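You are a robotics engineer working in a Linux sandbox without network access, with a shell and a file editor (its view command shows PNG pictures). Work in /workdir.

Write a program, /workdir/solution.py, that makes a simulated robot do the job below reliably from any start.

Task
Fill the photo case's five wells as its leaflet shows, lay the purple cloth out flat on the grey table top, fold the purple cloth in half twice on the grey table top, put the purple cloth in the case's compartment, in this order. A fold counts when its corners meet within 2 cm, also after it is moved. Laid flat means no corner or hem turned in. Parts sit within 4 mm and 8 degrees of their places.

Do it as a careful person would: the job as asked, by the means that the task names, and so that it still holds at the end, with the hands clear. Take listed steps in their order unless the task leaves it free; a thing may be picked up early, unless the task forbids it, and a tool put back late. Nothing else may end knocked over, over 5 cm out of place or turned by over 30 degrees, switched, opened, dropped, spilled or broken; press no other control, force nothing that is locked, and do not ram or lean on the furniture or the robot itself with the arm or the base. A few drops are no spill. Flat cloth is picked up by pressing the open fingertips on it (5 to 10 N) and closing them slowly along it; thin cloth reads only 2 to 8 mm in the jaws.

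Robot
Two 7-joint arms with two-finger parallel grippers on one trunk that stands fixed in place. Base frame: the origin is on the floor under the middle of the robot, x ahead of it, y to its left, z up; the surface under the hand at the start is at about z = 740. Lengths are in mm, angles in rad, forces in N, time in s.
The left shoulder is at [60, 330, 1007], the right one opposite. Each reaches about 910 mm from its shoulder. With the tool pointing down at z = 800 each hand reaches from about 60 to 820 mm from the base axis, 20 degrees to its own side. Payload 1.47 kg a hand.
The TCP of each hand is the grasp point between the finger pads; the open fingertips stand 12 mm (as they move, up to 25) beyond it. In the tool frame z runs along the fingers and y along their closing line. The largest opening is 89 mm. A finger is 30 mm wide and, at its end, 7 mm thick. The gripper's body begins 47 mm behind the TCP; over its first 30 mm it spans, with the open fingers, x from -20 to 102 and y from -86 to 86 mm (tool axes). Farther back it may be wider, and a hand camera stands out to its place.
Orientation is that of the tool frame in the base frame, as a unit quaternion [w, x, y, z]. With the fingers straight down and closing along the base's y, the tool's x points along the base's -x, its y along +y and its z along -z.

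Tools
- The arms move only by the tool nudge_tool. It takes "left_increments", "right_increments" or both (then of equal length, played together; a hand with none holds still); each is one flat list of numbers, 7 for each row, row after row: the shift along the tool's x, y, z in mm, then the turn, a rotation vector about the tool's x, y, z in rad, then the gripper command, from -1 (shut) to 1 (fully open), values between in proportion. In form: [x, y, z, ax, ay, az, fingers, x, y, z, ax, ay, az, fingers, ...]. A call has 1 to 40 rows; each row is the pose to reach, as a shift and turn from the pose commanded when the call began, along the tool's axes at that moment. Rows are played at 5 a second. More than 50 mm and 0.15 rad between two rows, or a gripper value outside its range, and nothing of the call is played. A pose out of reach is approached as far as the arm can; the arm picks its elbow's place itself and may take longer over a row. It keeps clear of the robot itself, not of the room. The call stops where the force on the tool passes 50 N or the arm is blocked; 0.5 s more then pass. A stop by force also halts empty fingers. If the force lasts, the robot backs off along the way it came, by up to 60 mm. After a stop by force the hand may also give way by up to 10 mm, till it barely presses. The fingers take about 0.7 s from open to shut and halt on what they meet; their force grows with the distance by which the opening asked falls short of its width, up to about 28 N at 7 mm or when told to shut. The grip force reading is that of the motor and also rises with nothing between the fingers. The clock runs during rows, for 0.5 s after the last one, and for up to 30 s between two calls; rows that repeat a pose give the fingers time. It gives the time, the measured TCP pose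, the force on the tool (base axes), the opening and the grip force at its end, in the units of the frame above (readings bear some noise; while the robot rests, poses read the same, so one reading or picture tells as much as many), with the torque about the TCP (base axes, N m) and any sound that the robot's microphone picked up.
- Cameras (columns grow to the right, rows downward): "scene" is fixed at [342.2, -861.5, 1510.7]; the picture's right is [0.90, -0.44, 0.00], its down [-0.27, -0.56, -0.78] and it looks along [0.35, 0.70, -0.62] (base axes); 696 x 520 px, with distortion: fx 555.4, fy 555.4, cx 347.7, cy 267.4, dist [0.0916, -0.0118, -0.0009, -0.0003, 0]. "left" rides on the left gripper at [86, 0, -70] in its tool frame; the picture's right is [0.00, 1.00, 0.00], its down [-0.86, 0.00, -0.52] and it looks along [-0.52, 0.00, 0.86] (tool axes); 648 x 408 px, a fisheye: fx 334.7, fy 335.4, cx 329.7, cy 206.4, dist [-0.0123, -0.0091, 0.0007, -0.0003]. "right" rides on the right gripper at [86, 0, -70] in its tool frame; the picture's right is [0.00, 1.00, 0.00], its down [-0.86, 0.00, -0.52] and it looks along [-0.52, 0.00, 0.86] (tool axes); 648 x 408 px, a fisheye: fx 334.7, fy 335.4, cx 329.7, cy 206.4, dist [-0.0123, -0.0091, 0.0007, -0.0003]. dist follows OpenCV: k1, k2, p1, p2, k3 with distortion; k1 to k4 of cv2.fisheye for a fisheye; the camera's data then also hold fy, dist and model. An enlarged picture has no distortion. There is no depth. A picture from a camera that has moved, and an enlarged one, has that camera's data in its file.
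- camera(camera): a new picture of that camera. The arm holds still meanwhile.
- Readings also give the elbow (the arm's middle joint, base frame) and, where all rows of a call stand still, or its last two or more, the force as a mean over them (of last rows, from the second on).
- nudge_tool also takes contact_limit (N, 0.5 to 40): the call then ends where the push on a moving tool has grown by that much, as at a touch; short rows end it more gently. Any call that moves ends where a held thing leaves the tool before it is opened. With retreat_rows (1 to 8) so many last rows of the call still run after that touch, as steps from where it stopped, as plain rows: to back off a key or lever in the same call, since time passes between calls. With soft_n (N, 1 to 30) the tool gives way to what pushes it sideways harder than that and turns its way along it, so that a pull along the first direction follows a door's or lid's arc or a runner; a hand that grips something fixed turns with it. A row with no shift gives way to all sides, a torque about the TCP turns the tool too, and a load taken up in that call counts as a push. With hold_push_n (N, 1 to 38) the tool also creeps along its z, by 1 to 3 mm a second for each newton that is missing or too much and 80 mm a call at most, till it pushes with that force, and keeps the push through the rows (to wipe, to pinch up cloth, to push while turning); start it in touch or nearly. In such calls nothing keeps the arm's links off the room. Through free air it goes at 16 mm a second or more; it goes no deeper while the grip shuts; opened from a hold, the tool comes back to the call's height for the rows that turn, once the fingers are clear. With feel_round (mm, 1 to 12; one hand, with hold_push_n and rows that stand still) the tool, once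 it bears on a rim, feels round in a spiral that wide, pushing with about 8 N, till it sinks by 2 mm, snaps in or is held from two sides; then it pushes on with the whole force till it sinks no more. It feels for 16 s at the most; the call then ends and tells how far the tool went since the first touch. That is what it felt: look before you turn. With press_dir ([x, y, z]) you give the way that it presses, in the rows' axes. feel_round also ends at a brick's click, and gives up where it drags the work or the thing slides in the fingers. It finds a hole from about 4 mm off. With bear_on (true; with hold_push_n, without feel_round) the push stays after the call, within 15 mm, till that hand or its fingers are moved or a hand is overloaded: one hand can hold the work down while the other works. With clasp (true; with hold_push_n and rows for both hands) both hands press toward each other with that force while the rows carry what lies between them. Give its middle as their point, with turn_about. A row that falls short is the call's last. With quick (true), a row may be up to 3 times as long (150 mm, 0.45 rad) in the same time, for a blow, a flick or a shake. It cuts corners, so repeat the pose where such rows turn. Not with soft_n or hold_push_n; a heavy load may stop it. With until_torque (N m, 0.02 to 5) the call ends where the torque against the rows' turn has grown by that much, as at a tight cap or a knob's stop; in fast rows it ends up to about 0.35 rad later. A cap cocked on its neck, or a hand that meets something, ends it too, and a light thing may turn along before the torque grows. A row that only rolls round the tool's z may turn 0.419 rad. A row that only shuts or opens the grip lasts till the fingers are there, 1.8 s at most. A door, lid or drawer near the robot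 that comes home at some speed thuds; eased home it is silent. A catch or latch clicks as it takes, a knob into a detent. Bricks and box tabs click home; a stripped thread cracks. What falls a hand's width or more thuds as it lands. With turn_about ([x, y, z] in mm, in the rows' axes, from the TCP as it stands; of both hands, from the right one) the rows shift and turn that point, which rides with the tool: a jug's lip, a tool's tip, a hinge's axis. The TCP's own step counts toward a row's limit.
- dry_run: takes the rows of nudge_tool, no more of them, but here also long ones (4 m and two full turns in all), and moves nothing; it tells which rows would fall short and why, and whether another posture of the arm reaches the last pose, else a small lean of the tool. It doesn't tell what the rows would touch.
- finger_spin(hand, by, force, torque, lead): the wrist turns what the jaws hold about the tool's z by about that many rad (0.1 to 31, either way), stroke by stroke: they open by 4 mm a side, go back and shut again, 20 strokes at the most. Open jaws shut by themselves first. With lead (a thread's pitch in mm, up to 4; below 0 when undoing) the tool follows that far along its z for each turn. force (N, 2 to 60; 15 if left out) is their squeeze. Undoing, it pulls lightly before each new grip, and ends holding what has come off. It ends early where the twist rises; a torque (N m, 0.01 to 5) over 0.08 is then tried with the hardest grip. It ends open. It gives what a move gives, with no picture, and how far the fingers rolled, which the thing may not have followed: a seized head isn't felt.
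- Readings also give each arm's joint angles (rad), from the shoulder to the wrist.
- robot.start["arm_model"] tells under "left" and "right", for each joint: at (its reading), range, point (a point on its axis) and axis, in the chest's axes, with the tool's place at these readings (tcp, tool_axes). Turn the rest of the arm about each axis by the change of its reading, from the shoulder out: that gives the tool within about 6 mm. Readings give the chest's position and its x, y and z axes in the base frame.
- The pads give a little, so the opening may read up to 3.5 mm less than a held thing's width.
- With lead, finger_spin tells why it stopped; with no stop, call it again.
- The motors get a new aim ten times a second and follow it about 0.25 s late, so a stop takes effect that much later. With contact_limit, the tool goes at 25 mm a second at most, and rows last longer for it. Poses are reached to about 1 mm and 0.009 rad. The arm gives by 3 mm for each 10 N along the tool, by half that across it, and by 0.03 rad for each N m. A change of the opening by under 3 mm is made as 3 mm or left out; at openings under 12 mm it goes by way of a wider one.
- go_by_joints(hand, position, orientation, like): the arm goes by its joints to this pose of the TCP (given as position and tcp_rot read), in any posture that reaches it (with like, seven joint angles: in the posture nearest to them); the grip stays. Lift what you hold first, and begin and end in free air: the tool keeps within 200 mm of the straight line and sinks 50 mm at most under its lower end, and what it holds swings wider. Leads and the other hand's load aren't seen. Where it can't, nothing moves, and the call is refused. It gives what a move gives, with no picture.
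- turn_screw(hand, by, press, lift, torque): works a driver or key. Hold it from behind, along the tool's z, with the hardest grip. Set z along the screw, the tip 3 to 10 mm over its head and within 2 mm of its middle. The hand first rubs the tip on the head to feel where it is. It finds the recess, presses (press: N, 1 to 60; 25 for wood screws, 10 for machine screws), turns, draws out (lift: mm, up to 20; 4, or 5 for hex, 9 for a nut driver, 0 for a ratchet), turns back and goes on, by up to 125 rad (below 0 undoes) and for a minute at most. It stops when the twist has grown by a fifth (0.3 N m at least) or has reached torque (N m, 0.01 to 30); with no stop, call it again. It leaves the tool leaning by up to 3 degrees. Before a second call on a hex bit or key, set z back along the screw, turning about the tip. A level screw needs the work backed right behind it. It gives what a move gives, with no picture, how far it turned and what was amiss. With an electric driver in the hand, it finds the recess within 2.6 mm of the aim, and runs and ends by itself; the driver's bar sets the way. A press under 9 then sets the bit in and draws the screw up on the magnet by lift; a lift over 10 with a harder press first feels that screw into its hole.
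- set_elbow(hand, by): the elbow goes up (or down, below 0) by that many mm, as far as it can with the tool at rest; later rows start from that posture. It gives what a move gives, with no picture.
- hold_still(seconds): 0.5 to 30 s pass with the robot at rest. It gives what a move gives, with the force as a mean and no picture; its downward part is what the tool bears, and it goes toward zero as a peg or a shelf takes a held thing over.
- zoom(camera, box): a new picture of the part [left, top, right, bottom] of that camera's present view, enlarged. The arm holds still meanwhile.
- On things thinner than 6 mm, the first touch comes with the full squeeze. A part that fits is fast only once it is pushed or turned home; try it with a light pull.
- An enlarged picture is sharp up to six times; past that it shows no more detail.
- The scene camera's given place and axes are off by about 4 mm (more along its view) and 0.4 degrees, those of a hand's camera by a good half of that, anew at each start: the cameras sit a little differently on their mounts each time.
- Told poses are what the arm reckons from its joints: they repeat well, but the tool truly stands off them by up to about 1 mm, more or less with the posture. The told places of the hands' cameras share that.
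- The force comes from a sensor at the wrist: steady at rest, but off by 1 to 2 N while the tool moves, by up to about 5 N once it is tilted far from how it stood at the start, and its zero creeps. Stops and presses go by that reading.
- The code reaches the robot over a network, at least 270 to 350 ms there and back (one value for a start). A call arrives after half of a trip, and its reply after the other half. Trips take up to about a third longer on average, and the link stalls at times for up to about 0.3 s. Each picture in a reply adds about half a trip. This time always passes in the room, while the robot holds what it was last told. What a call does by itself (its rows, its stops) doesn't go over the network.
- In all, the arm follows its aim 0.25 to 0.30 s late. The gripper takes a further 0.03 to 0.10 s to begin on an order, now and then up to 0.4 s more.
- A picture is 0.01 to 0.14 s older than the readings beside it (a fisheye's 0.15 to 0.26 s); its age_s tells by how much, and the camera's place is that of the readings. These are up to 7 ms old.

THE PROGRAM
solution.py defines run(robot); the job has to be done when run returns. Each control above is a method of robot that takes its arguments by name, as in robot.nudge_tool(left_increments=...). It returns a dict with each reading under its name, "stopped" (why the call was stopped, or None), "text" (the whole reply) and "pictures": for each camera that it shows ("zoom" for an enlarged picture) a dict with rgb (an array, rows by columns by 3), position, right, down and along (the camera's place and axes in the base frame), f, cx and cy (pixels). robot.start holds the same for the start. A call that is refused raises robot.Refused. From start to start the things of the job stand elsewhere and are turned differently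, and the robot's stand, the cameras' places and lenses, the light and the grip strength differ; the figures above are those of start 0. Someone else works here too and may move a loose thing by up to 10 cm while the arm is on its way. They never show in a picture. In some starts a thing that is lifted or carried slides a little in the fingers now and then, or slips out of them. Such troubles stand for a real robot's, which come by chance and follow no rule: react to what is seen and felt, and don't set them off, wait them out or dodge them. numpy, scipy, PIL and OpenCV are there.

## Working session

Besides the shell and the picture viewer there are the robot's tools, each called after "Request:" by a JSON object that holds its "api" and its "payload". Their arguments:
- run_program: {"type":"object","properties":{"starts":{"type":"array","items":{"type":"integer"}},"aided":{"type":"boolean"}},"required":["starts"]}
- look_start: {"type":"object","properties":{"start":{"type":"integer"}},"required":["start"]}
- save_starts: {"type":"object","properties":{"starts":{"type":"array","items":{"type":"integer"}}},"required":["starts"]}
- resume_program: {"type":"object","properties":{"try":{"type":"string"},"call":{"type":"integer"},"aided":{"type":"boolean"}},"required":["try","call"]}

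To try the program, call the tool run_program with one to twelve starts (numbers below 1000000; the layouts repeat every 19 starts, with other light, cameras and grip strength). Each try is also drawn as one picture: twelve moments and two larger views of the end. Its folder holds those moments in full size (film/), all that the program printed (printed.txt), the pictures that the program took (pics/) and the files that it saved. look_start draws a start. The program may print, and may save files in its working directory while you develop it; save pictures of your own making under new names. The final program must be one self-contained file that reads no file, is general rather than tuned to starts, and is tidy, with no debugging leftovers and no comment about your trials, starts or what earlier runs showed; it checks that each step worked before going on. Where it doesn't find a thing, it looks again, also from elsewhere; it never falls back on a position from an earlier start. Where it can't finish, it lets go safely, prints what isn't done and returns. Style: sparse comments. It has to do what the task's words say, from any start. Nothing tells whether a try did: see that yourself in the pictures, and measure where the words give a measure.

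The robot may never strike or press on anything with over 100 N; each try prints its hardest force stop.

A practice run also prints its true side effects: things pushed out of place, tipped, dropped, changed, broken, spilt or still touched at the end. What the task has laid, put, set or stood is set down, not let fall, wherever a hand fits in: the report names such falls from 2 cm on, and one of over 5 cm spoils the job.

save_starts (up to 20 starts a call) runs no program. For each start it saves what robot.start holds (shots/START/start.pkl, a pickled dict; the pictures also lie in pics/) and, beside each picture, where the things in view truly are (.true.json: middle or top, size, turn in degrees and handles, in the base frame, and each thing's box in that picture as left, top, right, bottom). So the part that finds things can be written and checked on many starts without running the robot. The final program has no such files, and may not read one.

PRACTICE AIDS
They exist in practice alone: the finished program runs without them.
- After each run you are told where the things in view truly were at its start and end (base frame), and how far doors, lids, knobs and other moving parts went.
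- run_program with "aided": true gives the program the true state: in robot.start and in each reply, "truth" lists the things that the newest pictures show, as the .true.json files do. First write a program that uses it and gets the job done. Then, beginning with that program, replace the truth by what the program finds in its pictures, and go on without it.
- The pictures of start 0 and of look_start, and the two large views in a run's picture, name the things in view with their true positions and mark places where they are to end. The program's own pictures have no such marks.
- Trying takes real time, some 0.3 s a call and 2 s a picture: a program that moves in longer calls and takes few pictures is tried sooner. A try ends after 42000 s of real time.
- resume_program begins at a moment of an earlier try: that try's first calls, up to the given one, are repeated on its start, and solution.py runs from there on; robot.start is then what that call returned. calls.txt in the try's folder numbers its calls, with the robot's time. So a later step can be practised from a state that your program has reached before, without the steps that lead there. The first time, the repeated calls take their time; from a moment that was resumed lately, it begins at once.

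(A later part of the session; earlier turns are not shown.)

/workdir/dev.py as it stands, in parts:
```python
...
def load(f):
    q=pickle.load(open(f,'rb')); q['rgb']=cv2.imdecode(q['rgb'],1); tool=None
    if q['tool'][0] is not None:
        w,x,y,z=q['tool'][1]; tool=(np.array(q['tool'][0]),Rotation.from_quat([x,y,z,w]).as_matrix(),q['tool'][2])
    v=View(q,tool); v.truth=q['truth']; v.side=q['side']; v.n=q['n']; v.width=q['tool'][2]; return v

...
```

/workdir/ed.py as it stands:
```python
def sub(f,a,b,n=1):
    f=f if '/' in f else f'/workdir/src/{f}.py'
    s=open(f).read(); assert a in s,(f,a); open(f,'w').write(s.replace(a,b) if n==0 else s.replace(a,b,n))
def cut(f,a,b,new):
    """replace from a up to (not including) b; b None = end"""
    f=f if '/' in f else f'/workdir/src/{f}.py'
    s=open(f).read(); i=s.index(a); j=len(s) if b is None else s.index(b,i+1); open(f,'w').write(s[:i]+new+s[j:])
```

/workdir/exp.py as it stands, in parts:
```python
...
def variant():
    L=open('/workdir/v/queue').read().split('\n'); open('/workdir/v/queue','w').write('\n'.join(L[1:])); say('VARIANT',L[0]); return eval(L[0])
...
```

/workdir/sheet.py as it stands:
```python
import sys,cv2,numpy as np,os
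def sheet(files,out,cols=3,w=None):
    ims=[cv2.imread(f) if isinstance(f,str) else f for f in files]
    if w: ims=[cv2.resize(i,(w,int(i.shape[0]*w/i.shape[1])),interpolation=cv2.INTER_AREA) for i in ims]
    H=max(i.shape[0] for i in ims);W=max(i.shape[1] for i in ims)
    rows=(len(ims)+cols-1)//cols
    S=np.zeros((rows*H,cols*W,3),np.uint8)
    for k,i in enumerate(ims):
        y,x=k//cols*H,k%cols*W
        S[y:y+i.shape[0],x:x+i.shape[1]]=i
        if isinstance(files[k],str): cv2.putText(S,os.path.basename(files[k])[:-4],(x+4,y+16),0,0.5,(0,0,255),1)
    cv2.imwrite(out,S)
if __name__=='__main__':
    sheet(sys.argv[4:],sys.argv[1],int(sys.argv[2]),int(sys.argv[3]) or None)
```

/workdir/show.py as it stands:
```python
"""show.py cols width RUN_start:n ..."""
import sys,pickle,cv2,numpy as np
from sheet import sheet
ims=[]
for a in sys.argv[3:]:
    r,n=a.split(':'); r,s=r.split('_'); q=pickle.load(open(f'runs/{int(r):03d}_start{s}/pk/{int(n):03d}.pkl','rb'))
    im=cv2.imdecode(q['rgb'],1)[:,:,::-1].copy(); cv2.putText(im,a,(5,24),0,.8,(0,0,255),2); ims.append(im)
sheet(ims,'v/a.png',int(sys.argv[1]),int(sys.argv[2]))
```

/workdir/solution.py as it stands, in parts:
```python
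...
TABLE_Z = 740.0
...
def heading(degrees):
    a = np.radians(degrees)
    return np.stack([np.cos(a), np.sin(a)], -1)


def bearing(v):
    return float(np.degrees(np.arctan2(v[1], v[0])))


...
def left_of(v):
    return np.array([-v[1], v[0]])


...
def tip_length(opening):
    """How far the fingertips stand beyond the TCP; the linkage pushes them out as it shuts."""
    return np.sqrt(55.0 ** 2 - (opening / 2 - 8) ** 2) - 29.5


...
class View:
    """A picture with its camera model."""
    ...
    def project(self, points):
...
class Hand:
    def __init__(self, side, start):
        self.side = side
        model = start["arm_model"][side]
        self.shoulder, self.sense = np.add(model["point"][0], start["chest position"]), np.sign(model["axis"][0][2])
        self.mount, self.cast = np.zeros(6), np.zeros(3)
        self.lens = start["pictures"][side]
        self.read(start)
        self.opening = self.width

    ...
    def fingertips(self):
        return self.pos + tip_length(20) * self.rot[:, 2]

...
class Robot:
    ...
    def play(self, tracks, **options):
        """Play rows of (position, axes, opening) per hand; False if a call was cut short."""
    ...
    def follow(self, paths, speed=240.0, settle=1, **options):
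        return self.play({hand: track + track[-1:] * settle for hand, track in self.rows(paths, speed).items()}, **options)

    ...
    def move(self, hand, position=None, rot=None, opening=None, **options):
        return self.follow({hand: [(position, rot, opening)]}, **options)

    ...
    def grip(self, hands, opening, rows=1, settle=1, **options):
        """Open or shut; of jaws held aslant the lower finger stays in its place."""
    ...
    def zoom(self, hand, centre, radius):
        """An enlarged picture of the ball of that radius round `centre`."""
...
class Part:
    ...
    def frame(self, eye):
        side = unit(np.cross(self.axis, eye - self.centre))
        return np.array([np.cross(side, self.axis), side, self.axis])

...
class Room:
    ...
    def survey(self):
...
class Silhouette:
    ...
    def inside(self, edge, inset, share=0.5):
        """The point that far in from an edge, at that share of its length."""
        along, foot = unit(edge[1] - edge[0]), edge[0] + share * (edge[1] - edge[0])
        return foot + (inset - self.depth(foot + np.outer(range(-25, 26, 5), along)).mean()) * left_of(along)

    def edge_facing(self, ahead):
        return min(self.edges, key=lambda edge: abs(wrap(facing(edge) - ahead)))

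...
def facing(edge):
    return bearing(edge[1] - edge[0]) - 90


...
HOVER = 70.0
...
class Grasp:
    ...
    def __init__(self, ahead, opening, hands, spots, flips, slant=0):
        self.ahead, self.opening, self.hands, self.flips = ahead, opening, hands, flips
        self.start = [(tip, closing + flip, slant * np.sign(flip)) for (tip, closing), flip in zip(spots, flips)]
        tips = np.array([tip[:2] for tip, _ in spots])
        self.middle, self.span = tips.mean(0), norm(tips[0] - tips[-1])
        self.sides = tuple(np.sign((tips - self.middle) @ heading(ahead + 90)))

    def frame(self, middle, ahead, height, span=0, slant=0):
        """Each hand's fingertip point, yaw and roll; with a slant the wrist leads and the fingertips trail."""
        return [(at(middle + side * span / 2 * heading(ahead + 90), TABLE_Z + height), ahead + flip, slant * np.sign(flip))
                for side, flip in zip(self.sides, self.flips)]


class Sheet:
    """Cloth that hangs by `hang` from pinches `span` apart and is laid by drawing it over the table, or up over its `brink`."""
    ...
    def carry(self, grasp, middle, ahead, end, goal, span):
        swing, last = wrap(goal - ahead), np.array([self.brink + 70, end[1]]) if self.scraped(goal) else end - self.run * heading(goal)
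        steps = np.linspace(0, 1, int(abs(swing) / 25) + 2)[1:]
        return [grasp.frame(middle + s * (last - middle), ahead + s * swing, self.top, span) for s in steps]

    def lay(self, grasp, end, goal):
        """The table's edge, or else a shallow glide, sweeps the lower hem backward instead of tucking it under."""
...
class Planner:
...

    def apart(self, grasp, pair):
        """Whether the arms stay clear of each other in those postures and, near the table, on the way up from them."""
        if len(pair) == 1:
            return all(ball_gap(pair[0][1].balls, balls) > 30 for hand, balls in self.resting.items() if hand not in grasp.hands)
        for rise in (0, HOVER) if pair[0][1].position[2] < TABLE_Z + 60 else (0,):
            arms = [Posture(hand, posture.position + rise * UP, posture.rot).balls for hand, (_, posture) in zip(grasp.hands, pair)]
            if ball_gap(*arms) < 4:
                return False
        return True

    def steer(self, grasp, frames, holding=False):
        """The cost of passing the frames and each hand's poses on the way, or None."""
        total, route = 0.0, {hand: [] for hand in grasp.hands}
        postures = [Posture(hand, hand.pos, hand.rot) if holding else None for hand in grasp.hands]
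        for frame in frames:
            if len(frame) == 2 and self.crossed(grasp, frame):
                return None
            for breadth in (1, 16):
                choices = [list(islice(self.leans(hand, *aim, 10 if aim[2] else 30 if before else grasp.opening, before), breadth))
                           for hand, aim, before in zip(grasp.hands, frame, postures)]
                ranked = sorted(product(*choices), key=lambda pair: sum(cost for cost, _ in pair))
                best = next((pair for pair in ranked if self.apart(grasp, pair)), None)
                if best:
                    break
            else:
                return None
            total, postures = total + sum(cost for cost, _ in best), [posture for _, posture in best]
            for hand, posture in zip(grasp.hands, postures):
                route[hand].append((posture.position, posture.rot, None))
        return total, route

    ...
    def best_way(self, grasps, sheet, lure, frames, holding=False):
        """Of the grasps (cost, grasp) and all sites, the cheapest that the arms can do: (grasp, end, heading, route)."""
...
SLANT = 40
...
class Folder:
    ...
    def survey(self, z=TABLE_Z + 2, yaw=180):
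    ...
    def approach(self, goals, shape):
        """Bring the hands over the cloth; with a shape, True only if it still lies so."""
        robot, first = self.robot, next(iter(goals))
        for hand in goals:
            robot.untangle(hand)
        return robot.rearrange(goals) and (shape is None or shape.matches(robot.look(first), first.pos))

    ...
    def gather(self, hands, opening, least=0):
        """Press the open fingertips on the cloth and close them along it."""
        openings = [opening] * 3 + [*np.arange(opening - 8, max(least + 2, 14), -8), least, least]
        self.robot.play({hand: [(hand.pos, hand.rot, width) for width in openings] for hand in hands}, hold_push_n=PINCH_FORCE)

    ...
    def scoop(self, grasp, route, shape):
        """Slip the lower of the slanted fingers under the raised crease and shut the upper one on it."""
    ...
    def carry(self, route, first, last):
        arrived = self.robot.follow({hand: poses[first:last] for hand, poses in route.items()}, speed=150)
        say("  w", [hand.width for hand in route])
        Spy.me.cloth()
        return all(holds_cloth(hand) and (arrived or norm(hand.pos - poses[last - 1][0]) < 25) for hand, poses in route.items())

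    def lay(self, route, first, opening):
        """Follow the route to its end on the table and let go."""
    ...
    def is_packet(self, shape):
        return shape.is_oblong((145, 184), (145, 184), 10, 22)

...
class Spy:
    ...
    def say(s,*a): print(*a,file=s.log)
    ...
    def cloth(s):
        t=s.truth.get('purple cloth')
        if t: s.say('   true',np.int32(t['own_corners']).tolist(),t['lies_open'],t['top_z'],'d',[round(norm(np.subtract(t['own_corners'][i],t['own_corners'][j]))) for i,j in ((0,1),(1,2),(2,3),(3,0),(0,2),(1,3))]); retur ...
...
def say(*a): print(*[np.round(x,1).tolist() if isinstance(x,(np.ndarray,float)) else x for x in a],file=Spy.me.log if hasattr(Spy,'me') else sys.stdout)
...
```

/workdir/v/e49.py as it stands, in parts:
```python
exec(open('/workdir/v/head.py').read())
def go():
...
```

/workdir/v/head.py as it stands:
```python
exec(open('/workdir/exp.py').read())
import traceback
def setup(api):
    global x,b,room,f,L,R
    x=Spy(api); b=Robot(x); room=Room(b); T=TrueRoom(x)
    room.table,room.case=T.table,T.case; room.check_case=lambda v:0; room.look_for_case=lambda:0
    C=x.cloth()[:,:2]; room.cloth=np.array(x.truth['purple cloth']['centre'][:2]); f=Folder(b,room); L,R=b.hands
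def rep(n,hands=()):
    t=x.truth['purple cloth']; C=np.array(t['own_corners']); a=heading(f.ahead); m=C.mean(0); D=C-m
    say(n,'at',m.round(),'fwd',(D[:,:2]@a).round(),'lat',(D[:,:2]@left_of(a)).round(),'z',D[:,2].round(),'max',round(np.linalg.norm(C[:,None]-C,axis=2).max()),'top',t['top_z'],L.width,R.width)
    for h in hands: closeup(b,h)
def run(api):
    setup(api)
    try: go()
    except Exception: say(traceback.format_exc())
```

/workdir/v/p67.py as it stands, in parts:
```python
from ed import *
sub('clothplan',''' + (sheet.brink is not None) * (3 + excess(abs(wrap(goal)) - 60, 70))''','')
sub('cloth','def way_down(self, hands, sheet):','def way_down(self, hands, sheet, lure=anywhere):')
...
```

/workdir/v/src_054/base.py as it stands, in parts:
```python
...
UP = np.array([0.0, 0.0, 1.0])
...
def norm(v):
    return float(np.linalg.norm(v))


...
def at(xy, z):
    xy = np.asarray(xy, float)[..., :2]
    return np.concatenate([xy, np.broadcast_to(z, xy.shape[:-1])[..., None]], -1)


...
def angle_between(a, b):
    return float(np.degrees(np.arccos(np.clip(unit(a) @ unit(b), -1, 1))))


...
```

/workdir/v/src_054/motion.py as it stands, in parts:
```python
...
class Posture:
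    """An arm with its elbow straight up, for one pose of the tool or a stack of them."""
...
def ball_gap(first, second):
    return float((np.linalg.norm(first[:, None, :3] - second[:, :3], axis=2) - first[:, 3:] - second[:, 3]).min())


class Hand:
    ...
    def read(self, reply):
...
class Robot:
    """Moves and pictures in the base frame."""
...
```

View /workdir/v/a.png

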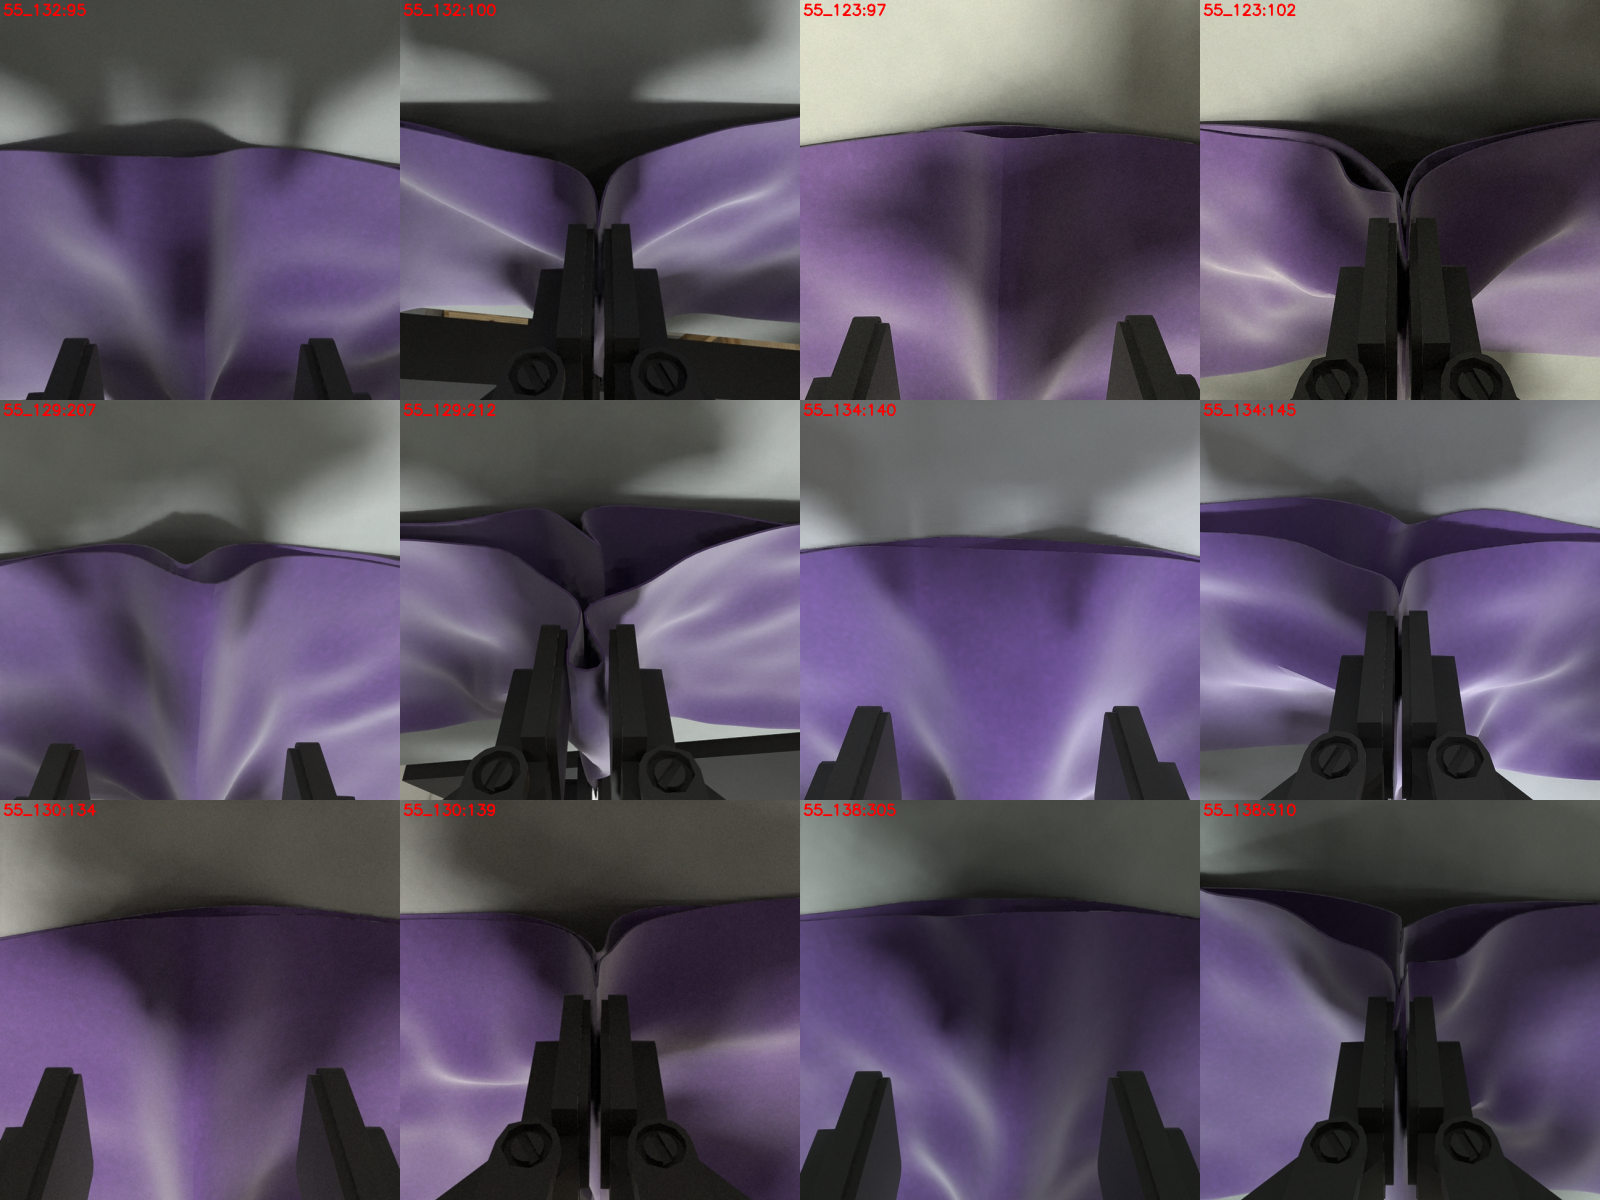

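```bash
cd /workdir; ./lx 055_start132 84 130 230
```

```text
[84] {left: 11,right: 11} t=250 L[438,104,1140] F[0.2,1.4,0.1] w88 q[0.7,-0.4,-0.1,2.1,-0.3,1.1,0.8] R[368,-429,1032] F[0.3,0,0] w31 q[0.4,-0.7,-0.6,2.3,-0.3,1.4,-1.2]
[85] camera {camera: left}
[86] zoom {camera: left,box: [193,50,466,323]}
survey [476,104] 50 [([437,-83],0),([601,-40],0),([515,293],0.1),([350,246],0)] [339,168,343,171]
   true [[602,-40,741],[601,-42,741],[511,290,741],[510,291,753]] 0.52 753 d [2,344,12,344,342,345]
[87] zoom {camera: left,box: [385,68,458,140]}
[88] zoom {camera: left,box: [177,125,248,201]}
  oblong [168,171,339,343] 2 2.8 -4.2
PHASE fold the cloth again
  way 3.4 [('l',[537,121],-164),('r',[414,87],-164)] -74 -> [530,50] 285 [[20,20,20,20,17,19,24],[0,0,10,10,11,24,36]]
[89] set_elbow {hand: right,by: 190859342469912} t=265 R[368,-429,1032] F[0.1,0.1,0.2] w31 q[0.1,-0.6,-0.3,2.3,-0.2,1.3,-1.3]
[90] {left: 13,right: 13} t=269 L[544,123,836] F[-0.1,-0.1,0.2] w47 q[0.5,0.6,-0.3,1.6,0.4,1.3,0.4] R[416,86,831] F[0.2,0,0.1] w48 q[0.5,0.4,0.4,1.9,-0.2,0.8,0.7]
[91] camera {camera: left}
  match 56 927
[92] {right: 15,contact_limit: 5} t=273 R[414,86,765] F[0.4,0.3,1.4] w48 q[0.6,0.6,0.3,1.9,-0.3,0.7,0.8] !! ["stopped in row 15 (right hand): touch
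[93] {right: 9,hold_push_n: 8} t=282 R[415,87,767] F[-0.1,-0.5,8.2] w4.5 q[0.6,0.6,0.3,1.9,-0.3,0.7,0.8]
[94] {right: 5} t=283 R[419,87,807] F[0.3,-0.1,-0.2] w2.1 q[0.5,0.5,0.4,1.9,-0.2,0.8,0.7]
[95] zoom {camera: left,box: [214,49,445,278]}
  TUNNEL 2.1 95
   true [[578,-36,741],[578,-38,741],[489,279,742],[485,278,754]] 0.45 797 d [2,329,13,328,327,330]
[96] {left: 15,contact_limit: 5} t=288 L[544,123,768] F[0,0,1.2] w47 q[0.5,0.7,-0.2,1.7,0.4,1.1,0.4] !! ["stopped in row 15 (left hand): touch
[97] {left: 8,hold_push_n: 8} t=291 L[545,122,768] F[0.2,-0.3,8.7] w14 q[0.5,0.7,-0.2,1.7,0.4,1.1,0.4]
[98] {left: 7} t=294 L[543,123,777] F[-0.5,-0.1,0] w2.7 q[0.5,0.7,-0.2,1.7,0.4,1.2,0.4]
  BITE 14 14 2.7 9.1
[99] {left: 4} t=295 L[544,123,812] F[-0.1,-0.1,0.2] w2.7 q[0.5,0.6,-0.3,1.6,0.4,1.2,0.4]
[100] zoom {camera: left,box: [194,85,465,356]}
   true [[590,-15,741],[587,-18,741],[507,266,741],[508,264,752]] 0.42 801 d [4,295,11,291,293,293]
  PIC 100 2.7 4 True
[101] {left: 24,right: 24} t=302 L[589,98,803] F[-0.4,0,-0.5] w2.7 q[0.6,0.8,-0.3,1.3,0.2,1.4,0.7] R[457,57,800] F[0.9,0,-0.2] w2.1 q[0.1,0.5,0.6,2.2,0.1,0.2,0.3]
  w [2.7,2.1]
   true [[565,222,741],[540,249,741],[549,253,741],[553,246,755]] 0.24 794 d [37,10,16,30,35,19]
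[102] {left: 11,right: 11,contact_limit: 6} t=305 L[597,58,777] F[-0.3,-0.1,0.3] w2.7 q[0.7,1.1,-0.3,0.9,0.1,1.6,0.8] R[468,19,775] F[0.3,-0.1,0.3] w2.1 q[-0.3,0.7,0.9,2.3,0.2,0.1,-0]
[103] {left: 2,right: 2} t=306 L[593,71,782] F[-0.1,-0.7,-0.4] w32 q[0.7,1,-0.3,1,0.1,1.5,0.8] R[465,30,782] F[0.3,-0.2,0] w32 q[-0.3,0.7,0.9,2.3,0.2,0.1,0]
[104] {left: 4,right: 4} t=308 L[600,62,850] F[0.1,-0.7,-0.5] w32 q[0.6,1,-0.3,0.8,0.1,1.7,0.8] R[464,15,847] F[0,-0.4,0.6] w32 q[-0.5,0.5,1.1,2.3,0.2,0.3,0.1]
[105] camera {camera: left}
[106] camera {camera: right}
[107] {left: 12,right: 12} t=313 L[461,126,1138] F[0.7,0.7,0.3] w88 q[1,-0.4,-0.3,2.1,-0.4,1.1,0.8] R[370,-430,1031] F[0.2,0,0.1] w32 q[-2.5,0.7,2.4,2.3,-0.5,1.4,0.6]
[108] camera {camera: left}
[109] zoom {camera: left,box: [241,90,419,268]}
survey [508,121] 25 [([611,63],0),([567,229],0.3),([398,174],0.1),([457,19],0.4)] [169,161,174,177]
   true [[565,215,741],[553,227,741],[562,229,742],[563,222,756]] 0.26 772 d [17,9,16,17,14,19]
[110] zoom {camera: left,box: [232,103,310,181]}
  oblong [160,169,173,176] 2.1969 3.5969 -7.3938
PHASE put the cloth in the compartment
[111] {left: 8,right: 8} t=317 L[368,429,1032] F[0.3,0.1,0.6] w88 q[0.6,-0.7,-0.7,2.3,-0.4,1.5,0.6] R[369,-430,1031] F[0.4,-0.2,0.2] w32 q[-2.4,0.8,2.4,2.3,-0.5,1.5,0.3]
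[112] {right: 14} t=321 R[549,-249,1201] F[0.3,-0.4,0.1] w32 q[-1.1,0.7,1.7,1.3,-0.3,1.7,-1.1]
[113] camera {camera: right}
  room [725,-56] [557,-202] 9.5 [513,68]
  stow 0.1 right -74 [[536,31,767],[606,-113,829],[627,-279,781]] [40,40,40,40,40,40,40,40,40,40,40]
[114] set_elbow {hand: right,by: 481546685626524} t=324 R[549,-251,1200] F[0.5,-0.8,0.3] w32 q[-1,0.2,1.1,1.3,0.2,1.7,-1.4]
[115] go_by_joints {hand: right,position: [549,-249,1201],orientation: [np.float64(-0.14603088879981724),np.float64(0.6891457697470827),np.float64(0.694146827582693),np.float64(0.14803131193406133)],like: [-0.05072912428478243,0.1
[116] {left: 11,right: 11} t=330 L[369,430,1032] F[0.3,0.6,0.3] w88 q[0.7,-0.8,-0.7,2.3,-0.5,1.5,0.4] R[546,-4.8,831] F[0.4,0,0.2] w38 q[0.2,0.5,0.2,1.8,0.8,0.9,-0.5]
[117] camera {camera: right}
  match 46 841
[118] {right: 14,contact_limit: 5} t=334 R[534,39,778] F[0.1,-0.1,0.2] w38 q[0.3,0.7,0.2,1.8,0.9,0.8,-0.5]
[119] {right: 2} t=335 R[532,44,778] F[0.4,0,0.4] w38 q[0.3,0.7,0.2,1.8,0.9,0.8,-0.5]
[120] {right: 4} t=337 R[535,35,771] F[0.4,-0.1,0.2] w11 q[0.3,0.7,0.2,1.8,0.9,0.8,-0.5]
[121] {right: 3} t=338 R[536,30,767] F[0.5,0.3,1.5] w3.6 q[0.3,0.7,0.2,1.8,0.9,0.8,-0.5]
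  scooped [3.6]
[122] {right: 19} t=343 R[629,-244,802] F[0.4,0.3,0.1] w2.4 q[-0.1,0.7,0,1.6,0.7,1.2,-0.7]
  w [2.4]
   true [[672,-81,767],[664,-79,777],[671,-81,778],[671,-94,782]] 0.23 792 d [13,7,14,20,11,17]
[123] {right: 10,contact_limit: 6} t=346 R[627,-279,781] F[0.3,0.3,0.5] w2.4 q[-0.1,0.7,-0,1.6,0.7,1.2,-0.7]
[124] {right: 2} t=347 R[625,-268,791] F[0.2,0,-0.1] w31 q[-0.1,0.7,-0,1.6,0.7,1.2,-0.7]
[125] {right: 4} t=348 R[627,-285,854] F[0.2,0.2,0] w31 q[-0.1,0.6,-0,1.6,0.7,1.3,-0.7]
[126] camera {camera: right}
[127] {left: 8,right: 8} t=352 L[370,430,1031] F[0.3,0.4,0.2] w88 q[0.8,-0.8,-0.8,2.3,-0.5,1.5,0.1] R[566,-192,1140] F[0.3,0,-0.1] w88 q[0.2,-0.2,0.1,1.9,-0.1,1,0.4]
[128] camera {camera: right}
[129] zoom {camera: right,box: [241,93,414,266]}
survey [614,-191] 25 [([711,-265],0),([685,-90],0.3),([512,-124],0.1),([548,-286],0.4)] [169,165,178,177]
   true [[677,-95,746],[669,-91,746],[676,-91,748],[676,-98,762]] 0.27 775 d [9,7,16,16,5,19]
[130] zoom {camera: right,box: [227,98,305,176]}
```

```bash
cd /workdir && cat > v/gap.py <<'E'
exec(open('dev.py').read())
import re
class Api: start=pickle.load(open('shots/0/start.pkl','rb'))
b=Robot(Api)
def fk(hand,q):
    m=Api.start['arm_model'][hand.side]; R=np.eye(3); p=np.zeros(3)
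    for a,pt,ax,qq in zip(m['at'],m['point'],m['axis'],q):
        r=Rotation.from_rotvec(np.array(ax)*(qq-a)).as_matrix(); p=p+R@(np.array(pt)-r@pt); R=R@r
    return R@np.array(m['tool_axes']).T
for d in sorted(glob.glob('runs/055*')):
    L=open(d+'/log.txt').read().split('\n'); first=True
    for i,l in enumerate(L):
        if l.startswith('PHASE'): first=True
        if l.startswith('  TUNNEL') and first:
            first=False; n=int(l.split()[2]); v=load(f'{d}/pk/{n:03d}.pkl'); pos,rot,w=v.tool
            E=b.left if v.side=='left' else b.right; C=b.right if E is b.left else b.left
            m=re.search(r' [LR](\[.*?\]) F.*q(\[.*?\])',L[i-2]); cp=np.array(eval(m[1])); cr=fk(C,eval(m[2]))
            t=L[i+2]; z=eval(re.search(r' [LR](\[.*?\])',t)[1])[2]; F=re.search(r'F\[.*?\]',t)[0]
            g=[ball_gap(Posture(E,at(pos,zz),rot).balls,Posture(C,cp,cr).balls) for zz in (pos[2],z,pos[2]-35,pos[2]-70)]
            print(d[5:],n,'z',round(pos[2]),z,F,np.round(g),round(angle_between(rot[:,2],-UP)),round(angle_between(cr[:,2],-UP)),round(norm((pos-cp)[:2])))
E
python3 v/gap.py; grep -h "left mount" runs/055_start{123,129,130,132,134,136,137,138}/log.txt
```

```text
055_start123 97 z 835 766.8 F[0.3,0.2,1.3] [ 4. 18. 11. 18.] 10 3 130
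055_start123 300 z 835 767.2 F[0.5,0.2,1.3] [-9.  8. -0.  9.] 10 3 128
055_start124 148 z 833 765.4 F[-0.2,-0.5,1.3] [13. 12.  8. 11.] 0 2 122
055_start124 300 z 834 765.5 F[0.2,-0.6,1.5] [17. 17. 11. 17.] 0 3 123
055_start125 165 z 833 765.3 F[0.1,0.4,1.7] [14. 15.  8. 15.] 0 3 118
055_start125 377 z 833 765.3 F[-0.5,-0.6,1.5] [17. 19. 13. 18.] 0 3 123
055_start127 96 z 835 767.5 F[-0.6,0.0,1.5] [23.  6. 11.  6.] 10 2 126
055_start127 225 z 836 767.1 F[-0.2,0.0,1.0] [23.  4. 10.  4.] 10 2 127
055_start127 362 z 836 767.5 F[0.3,-0.5,0.7] [  1. -14.  -7. -14.] 10 4 126
055_start129 207 z 837 768.7 F[-0.5,0.2,0.6] [15.  4.  3.  5.] 20 2 132
055_start129 392 z 837 791.7 F[-0.2,0.7,0.9] [16.  0.  3.  4.] 20 6 130
055_start130 134 z 833 765.3 F[0.2,-0.5,1.7] [6. 7. 3. 7.] 0 3 124
055_start130 387 z 833 765.2 F[0.0,0.1,1.8] [19. 20. 13. 20.] 0 2 124
055_start132 95 z 836 768.1 F[0.0,0.0,1.2] [10. -7. -2. -6.] 20 3 130
055_start132 270 z 837 792.6 F[0.8,0.4,0.9] [11. -4. -2. -2.] 20 1 129
055_start133 263 z 833 765.0 F[0.1,-0.3,1.6] [ 2.  4. -1.  4.] 0 4 123
055_start133 311 z 833 765.1 F[0.8,-0.4,2.0] [-6. -4. -9. -4.] 0 4 117
055_start133 359 z 832 764.9 F[0.5,-0.3,2.2] [10. 10.  5.  9.] 0 3 117
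055_start134 140 z 835 768.0 F[1.0,0.2,1.6] [29.  9. 18.  8.] 10 10 129
055_start134 368 z 834 767.4 F[0.1,0.6,1.9] [34. 11. 22. 11.] 10 12 130
055_start136 134 z 833 765.0 F[0.2,0.2,1.6] [12. 12.  8. 11.] 0 1 124
055_start137 158 z 836 793.1 F[0.5,-0.7,0.5] [  8.  -4.  -2. -10.] 20 1 127
055_start137 176 z 835 767.5 F[-0.4,0.1,1.0] [-1. -7. -8. -7.] 10 4 121
055_start137 352 z 837 793.1 F[-0.4,-0.2,0.4] [ 9. -4. -1. -9.] 20 1 128
055_start137 370 z 836 796.0 F[-0.2,0.1,0.1] [  7.  -5.  -3. -10.] 20 1 126
055_start137 389 z 836 767.3 F[-1.0,-0.3,1.1] [ -2. -14. -10. -14.] 10 4 123
055_start138 288 z 837 794.0 F[-1.1,1.9,0.9] [ 9. -7. -3. -8.] 20 3 128
055_start138 305 z 833 765.2 F[0.0,0.6,1.3] [12. 14.  6. 13.] 0 5 114
  left mount [0.7, 0.3, 0.3]
  left mount [1.3, 2.7, 0.6]
  left mount [-3.2, 0.8, -1.6]
  left mount [0.8, -1.3, 0.4]
  left mount [-0.5, 1.4, -0.2]
  left mount [0.8, -3.6, 0.4]
  left mount [0.3, -2.8, 0.1]
  left mount [-1.9, 1.4, -0.9]
```

```bash
cd /workdir && cp -r src v/src_055 && cat > v/p68.py <<'E'
from ed import *
cut('clothplan','    def apart(','    def steer(','''    def apart(self, grasp, pair):
        """Whether the arms stay clear of each other in those postures and, near the table, on the way up from them."""
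        if len(pair) == 1:
            return all(ball_gap(pair[0][1].balls, balls) > 30 for hand, balls in self.resting.items() if hand not in grasp.hands)
        for rises in grasp.rises if pair[0][1].position[2] < TABLE_Z + 60 else [(0, 0)]:
            arms = [Posture(hand, posture.position + rise * UP, posture.rot).balls for hand, (_, posture), rise in zip(grasp.hands, pair, rises)]
            if ball_gap(*arms) < 4:
                return False
        return True

''')
sub('clothplan','''        self.sides = tuple(np.sign((tips - self.middle) @ heading(ahead + 90)))
''','''        self.sides = tuple(np.sign((tips - self.middle) @ heading(ahead + 90)))
        self.rises = [(0, 0), (HOVER, HOVER)]
''')
sub('clothplan','''            return all(ball_gap(pair[0][1].balls, balls) > 30 for hand, balls in self.resting.items() if hand not in grasp.hands)
        for rises in grasp.rises if pair[0][1].position[2] < TABLE_Z + 60 else [(0, 0)]:''','''            return all(ball_gap(pair[0][1].balls, balls) > 30 for hand, balls in self.resting.items() if hand not in grasp.hands)
        for rises in [(0, 0), (HOVER, HOVER)][:1 + (pair[0][1].position[2] < TABLE_Z + 60)] + grasp.staggers * starting:''')
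sub('clothplan','''        self.rises = [(0, 0), (HOVER, HOVER)]
''','''        self.staggers = []
''')
sub('clothplan','def apart(self, grasp, pair):','def apart(self, grasp, pair, starting):')
sub('clothplan','if self.apart(grasp, pair)), None)','if self.apart(grasp, pair, frame is grasp.start)), None)')
E
PYTHONPATH=. python3 v/p68.py
cat > v/e56.py <<'E'
exec(open('/workdir/v/head.py').read())
MOUNT={123:[0.7,0.3,0.3],129:[1.3,2.7,0.6],130:[-3.2,0.8,-1.6],132:[0.8,-1.3,0.4],134:[-0.5,1.4,-0.2],136:[0.8,-3.6,0.4],137:[0.3,-2.8,0.1],138:[-1.9,1.4,-0.9]}
def scene(p,r=70):
    v=View(x.start['pictures']['scene']); px=v.project(p+r*heading(np.arange(0,360,45))@v.axes[:,:2].T)
    x.zoom(camera='scene',box=np.round(np.r_[px.min(0),px.max(0)]).tolist())
def tidy(s,V):
    crease=s.edge_facing(f.ahead); a=facing(crease); ways=[]
    for g in f.planner.grasps(a,40,[(s.inside(crease,10),a)],SLANT):
        st=f.planner.steer(g,[g.start,g.frame(g.middle+20*heading(a),a,V.get('th',40),0,SLANT),g.frame(g.middle+V.get('td',60)*heading(a),a,V.get('th',40),0,SLANT),g.frame(g.middle+(V.get('td',60)+25)*heading(a),a,V.get('te',16),0,SLANT)])
        if st: ways.append((st[0],g,st[1]))
    _,g,route=min(ways,key=lambda w:w[0])
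    if f.scoop(g,route,None):
        rep('scooped'); f.lay(route,1,32); rep('tidied'); room.cloth=room.cloth+70*heading(a); s=f.survey(TABLE_Z+9); f.is_packet(s)
    return s
def go():
    V=variant(); L.mount[:3]=MOUNT[x.no]
    s=f.survey(TABLE_Z+5); C=x.cloth()[:,:2]; f.ahead=bearing(s.centre-C.mean(0))
    cr=s.edge_facing(f.ahead); hem=s.edge_facing(f.ahead+180); n=heading(facing(hem)+180)
    spots=[s.inside(hem,V.get('inset',24))+V.get('off',0)*left_of(n),s.inside(cr,20)]
    grasps=[g for a in bearing(n)+np.array([90,-90]) for g in f.planner.grasps(a,48,[(xy,a) for xy in spots]) if heading(g.start[0][1])@n>0]
    H=V['lift'][-1]
    for g in grasps: g.staggers=[(HOVER,0),(HOVER,H),(35,H),(0,H)]
    sheet=Sheet(norm(spots[0]-spots[1]),157,V.get('run',90),V.get('end',12),V.get('slant',SLANT))
    def frames(grasp,end,goal):
        span=min(grasp.span,sheet.span-2)
        return [grasp.start,grasp.frame(grasp.middle,grasp.ahead,sheet.top,span),*sheet.carry(grasp,grasp.middle,grasp.ahead,end,goal,span),*sheet.lay(grasp,end,goal)]
    g,end,goal,route=f.planner.best_way([(0,g) for g in grasps],sheet,f.lure_packet,frames)
    B,A=g.hands; W=V.get('W',48); pB,rB,_=route[B][0]; pB=pB+(tip_length(48)-tip_length(W))*rB[:,2]
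    f.approach({A:(route[A][0][0]+HOVER*UP,route[A][0][1],48),B:(pB+HOVER*UP,rB,W)},None)
    b.follow({A:[(route[A][0][0]-2*UP,None,None)],B:[(pB+V.get('eye',40)*UP-at(30*n,0),None,None)]},speed=25,settle=0,contact_limit=5)
    f.gather([A],48,0); say('A',A.width); x.cloth(); p=A.pos
    def pic(): b.zoom(B,at(hem.mean(0)+20*n,760),75); say('PIC',x.n)
    for z in V['lift']:
        b.move(A,p+z*UP,speed=60); x.cloth(); pic()
    h=V.get('h',0); P=pB+at(V.get('in',0)*n,0)
    b.follow({B:[(P+60*UP-at(30*n,0),None,None),(P+60*UP,None,None)]})
    b.move(B,P+(h or -2)*UP,speed=25,settle=0,contact_limit=5); pic()
    def keep(w,w0): return B.pos-(tip_length(max(w,16))-tip_length(w0))*rB[:,2]
    if not h:
        least=V.get('least',16)
        b.play({B:[(keep(w,W),B.rot,w) for w in [W]*3+[*np.arange(W-8,least+2,-8),least,least]]},hold_push_n=V.get('F',8)); pic()
        b.play({B:[(B.pos+V.get('rise',14)*min(k/2,1)*UP,B.rot,w) for k,w in enumerate([least]*3+[*np.arange(least-8,14,-8)]+[0]*4,1)]})
    else:
        b.play({B:[(keep(w,W),B.rot,w) for w in [*np.arange(W-8,18,-8),16,16]]}); pic()
        b.grip([B],0,settle=3)
    say('pinched',[k.width for k in route]); x.cloth(); pic()
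    b.follow({B:[(pB+max(H,45)*UP,None,None)]},speed=60); x.cloth(); b.zoom(B,B.fingertips()-22*UP,60); say('PIC',x.n,B.width)
    if V.get('lay',1):
        f.ahead,room.cloth=goal,end-75*heading(goal)
        f.carry(route,1,2); rep('hang'); scene(B.fingertips()-80*UP,130)
        f.lay(route,2,32); rep('laid'); s=f.survey(TABLE_Z+9); f.is_packet(s)
        if V.get('tidy',1): tidy(s,V)
E
cp v/e56.py solution.py; cat > v/queue <<'E'
dict(lift=[45,70,95],W=70,h=10,**{'in':6})
E
cat ll
```

```text
#!/bin/bash
cd /workdir; date
for d in $(ls -d runs/* | tail -${1:-1}); do echo "== $d"; grep -v "^\[" $d/log.txt | grep -v "match\|^  w \|room" | sed 's/\.0\b//g; s/, /,/g; s/\[\[[0-9]*,[0-9]*,[0-9]*,[0-9]*,.*//' | uniq | cut -c1-200; grep '!!' $d/log.txt | grep -v "as was asked" | sed 's/ q\[[^]]*\]//g' | cut -c1-330; grep -c "set_elbow\|go_by" $d/log.txt; done
```

Request:
{"api": "resume_program", "payload": {"try": "055_start132", "call": 88, "aided": true}}

```text
start 132: the program ran to its end; ended at 371 s after 48 calls; force stops 0; side effects: none; picture: runs/056_start132/film.png
truly, at the start (base frame, mm): orange photo case middle [560.0, -205.0, 753.0], turned -80.0 degrees; puck light middle [673.0, -425.0, 765.0], turned -90.0 degrees; macro lens middle [423.0, -425.0, 768.0], turned -90.0 degrees; ball head middle [503.0, -445.0, 777.0], turned -176.0 degrees; putty pot middle [599.0, -436.0, 767.0], turned -134.0 degrees; lens spray middle [525.0, -399.0, 780.0], turned -179.0 degrees; purple cloth middle [487.0, 62.0, 758.0], its own corners [[499.0, 198.0, 741.0], [534.0, 68.0, 741.0], [380.0, 5.0, 761.0], [390.0, 9.0, 741.0]], 23% lying open; grey table top top [749.0, -60.0, 740.0], turned 90.0 degrees; case's compartment top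 [616.0, -196.0, 745.0], turned -80.0 degrees; narrow plywood board middle [555.0, -425.0, 744.0], turned -90.0 degrees; cross coupler middle [695.0, -585.0, 753.0], turned -45.0 degrees; nylon spacer middle [790.0, -580.0, 758.0], turned -90.0 degrees; nylon spacer middle [790.0, -610.0, 758.0], turned -90.0 degrees
truly, at the end (base frame, mm): orange photo case middle [560.0, -208.0, 753.0], turned -81.0 degrees; puck light middle [673.0, -425.0, 765.0], turned -90.0 degrees; macro lens middle [423.0, -425.0, 768.0], turned -90.0 degrees; ball head middle [503.0, -445.0, 777.0], turned -176.0 degrees; putty pot middle [599.0, -436.0, 767.0], turned -134.0 degrees; lens spray middle [525.0, -399.0, 780.0], turned -179.0 degrees; purple cloth middle [536.0, 8.0, 745.0], its own corners [[622.0, 79.0, 741.0], [609.0, 87.0, 742.0], [609.0, 97.0, 743.0], [608.0, 92.0, 757.0]], 26% lying open; grey table top top [749.0, -60.0, 740.0], turned 90.0 degrees; case's compartment top [616.0, -198.0, 745.0], turned -81.0 degrees; narrow plywood board middle [555.0, -425.0, 744.0], turned -90.0 degrees
```

```bash
cd /workdir && ./ll 1; python3 show.py 4 400 $(grep -h "zoom" runs/056_start132/log.txt | sed 's/\].*//; s/\[/56_132:/')
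```

```text
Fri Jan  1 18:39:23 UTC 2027
== runs/056_start132
   true [[602,-40,741],[601,-42,741],[511,290,741],[510,291,753]] 0.52 753 d [2,344,12,344,342,345]
VARIANT dict(lift=[45,70,95],W=70,h=10,**{'in':6})
survey [476.5,104.7] 50.3 [([437,-83],0),([601,-40],0),([515,292],0.1),([350,246],0)] [339,168,343,171]
   true [[602,-40,741],[601,-42,741],[511,290,741],[510,291,753]] 0.52 753 d [2,344,12,344,342,345]
  way 4 [('l',[537,121],-165),('r',[414,87],-165)] -75 -> [530,45] 285 
A 3.9
   true [[586,-42,741],[585,-44,741],[498,286,742],[496,286,754]] 0.48 759 d [2,341,12,340,340,342]
   true [[578,-35,741],[578,-38,741],[491,275,742],[489,274,754]] 0.45 799 d [3,325,12,322,322,325]
PIC 9
   true [[562,-20,741],[561,-22,741],[485,260,742],[483,259,754]] 0.4 829 d [2,292,12,290,290,292]
PIC 11
   true [[552,-1,741],[551,-3,741],[483,242,742],[481,240,754]] 0.34 853 d [2,254,12,252,253,253]
PIC 13
PIC 16
PIC 18
pinched [3.9,3.9]
   true [[552,7,741],[552,4,741],[491,229,742],[491,227,753]] 0.31 853 d [3,233,11,229,230,232]
PIC 20
   true [[580,109,750],[574,117,746],[554,135,741],[553,158,753]] 0.18 888 d [11,27,26,56,38,47]
PIC 22 3.9
   true [[573,70,828],[576,86,828],[566,111,814],[527,179,830]] 0.11 971 d [16,30,80,118,44,105]
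hang at [560,112,825] fwd [43,29,2,-74] lat [1,8,5,-15] z [3,3,-11,5] max 118 top 971 3.9 3.9
   true [[611,150,741],[600,158,741],[587,175,741],[581,190,742]] 0.19 829 d [14,21,16,50,35,37]
laid at [604,164,745] fwd [21,7,-14,-14] lat [5,-4,1,-1] z [-4,-4,-3,11] max 39 top 767 32.1 32.1
survey [523.8,94.2] 23.8 [([612,16],0.2),([607,173],0.3),([438,176],0),([451,10],0.1)] [168,160,162,171]
   true [[614,145,741],[602,157,741],[601,178,742],[599,178,756]] 0.25 767 d [17,21,14,39,35,26]
  oblong [160.5,161.9,168,170.7] 5.3938 6.5906997 -5.3938
  scooped [3.6]
scooped at [605,166,744] fwd [19,5,-13,-11] lat [5,-5,-1,-0] z [-4,-4,-4,10] max 34 top 763 88.8 3.6
   true [[622,88,741],[610,96,741],[612,112,741],[610,108,755]] 0.25 789 d [14,16,15,27,26,18]
tidied at [612,89,746] fwd [12,1,-9,-4] lat [7,-3,-1,-3] z [-5,-4,-3,11] max 25 top 759 88.8 31.5
survey [531.8,9.7] 25.1 [([616,-75],0),([618,95],0.7),([442,95],0.1),([451,-74],0)] [168,165,170,176]
   true [[622,79,741],[609,87,742],[609,97,743],[608,92,757]] 0.26 759 d [15,10,15,25,22,16]
  oblong [165.1,167.8,169.8,176.2] 2 3 -10.7876
3
```

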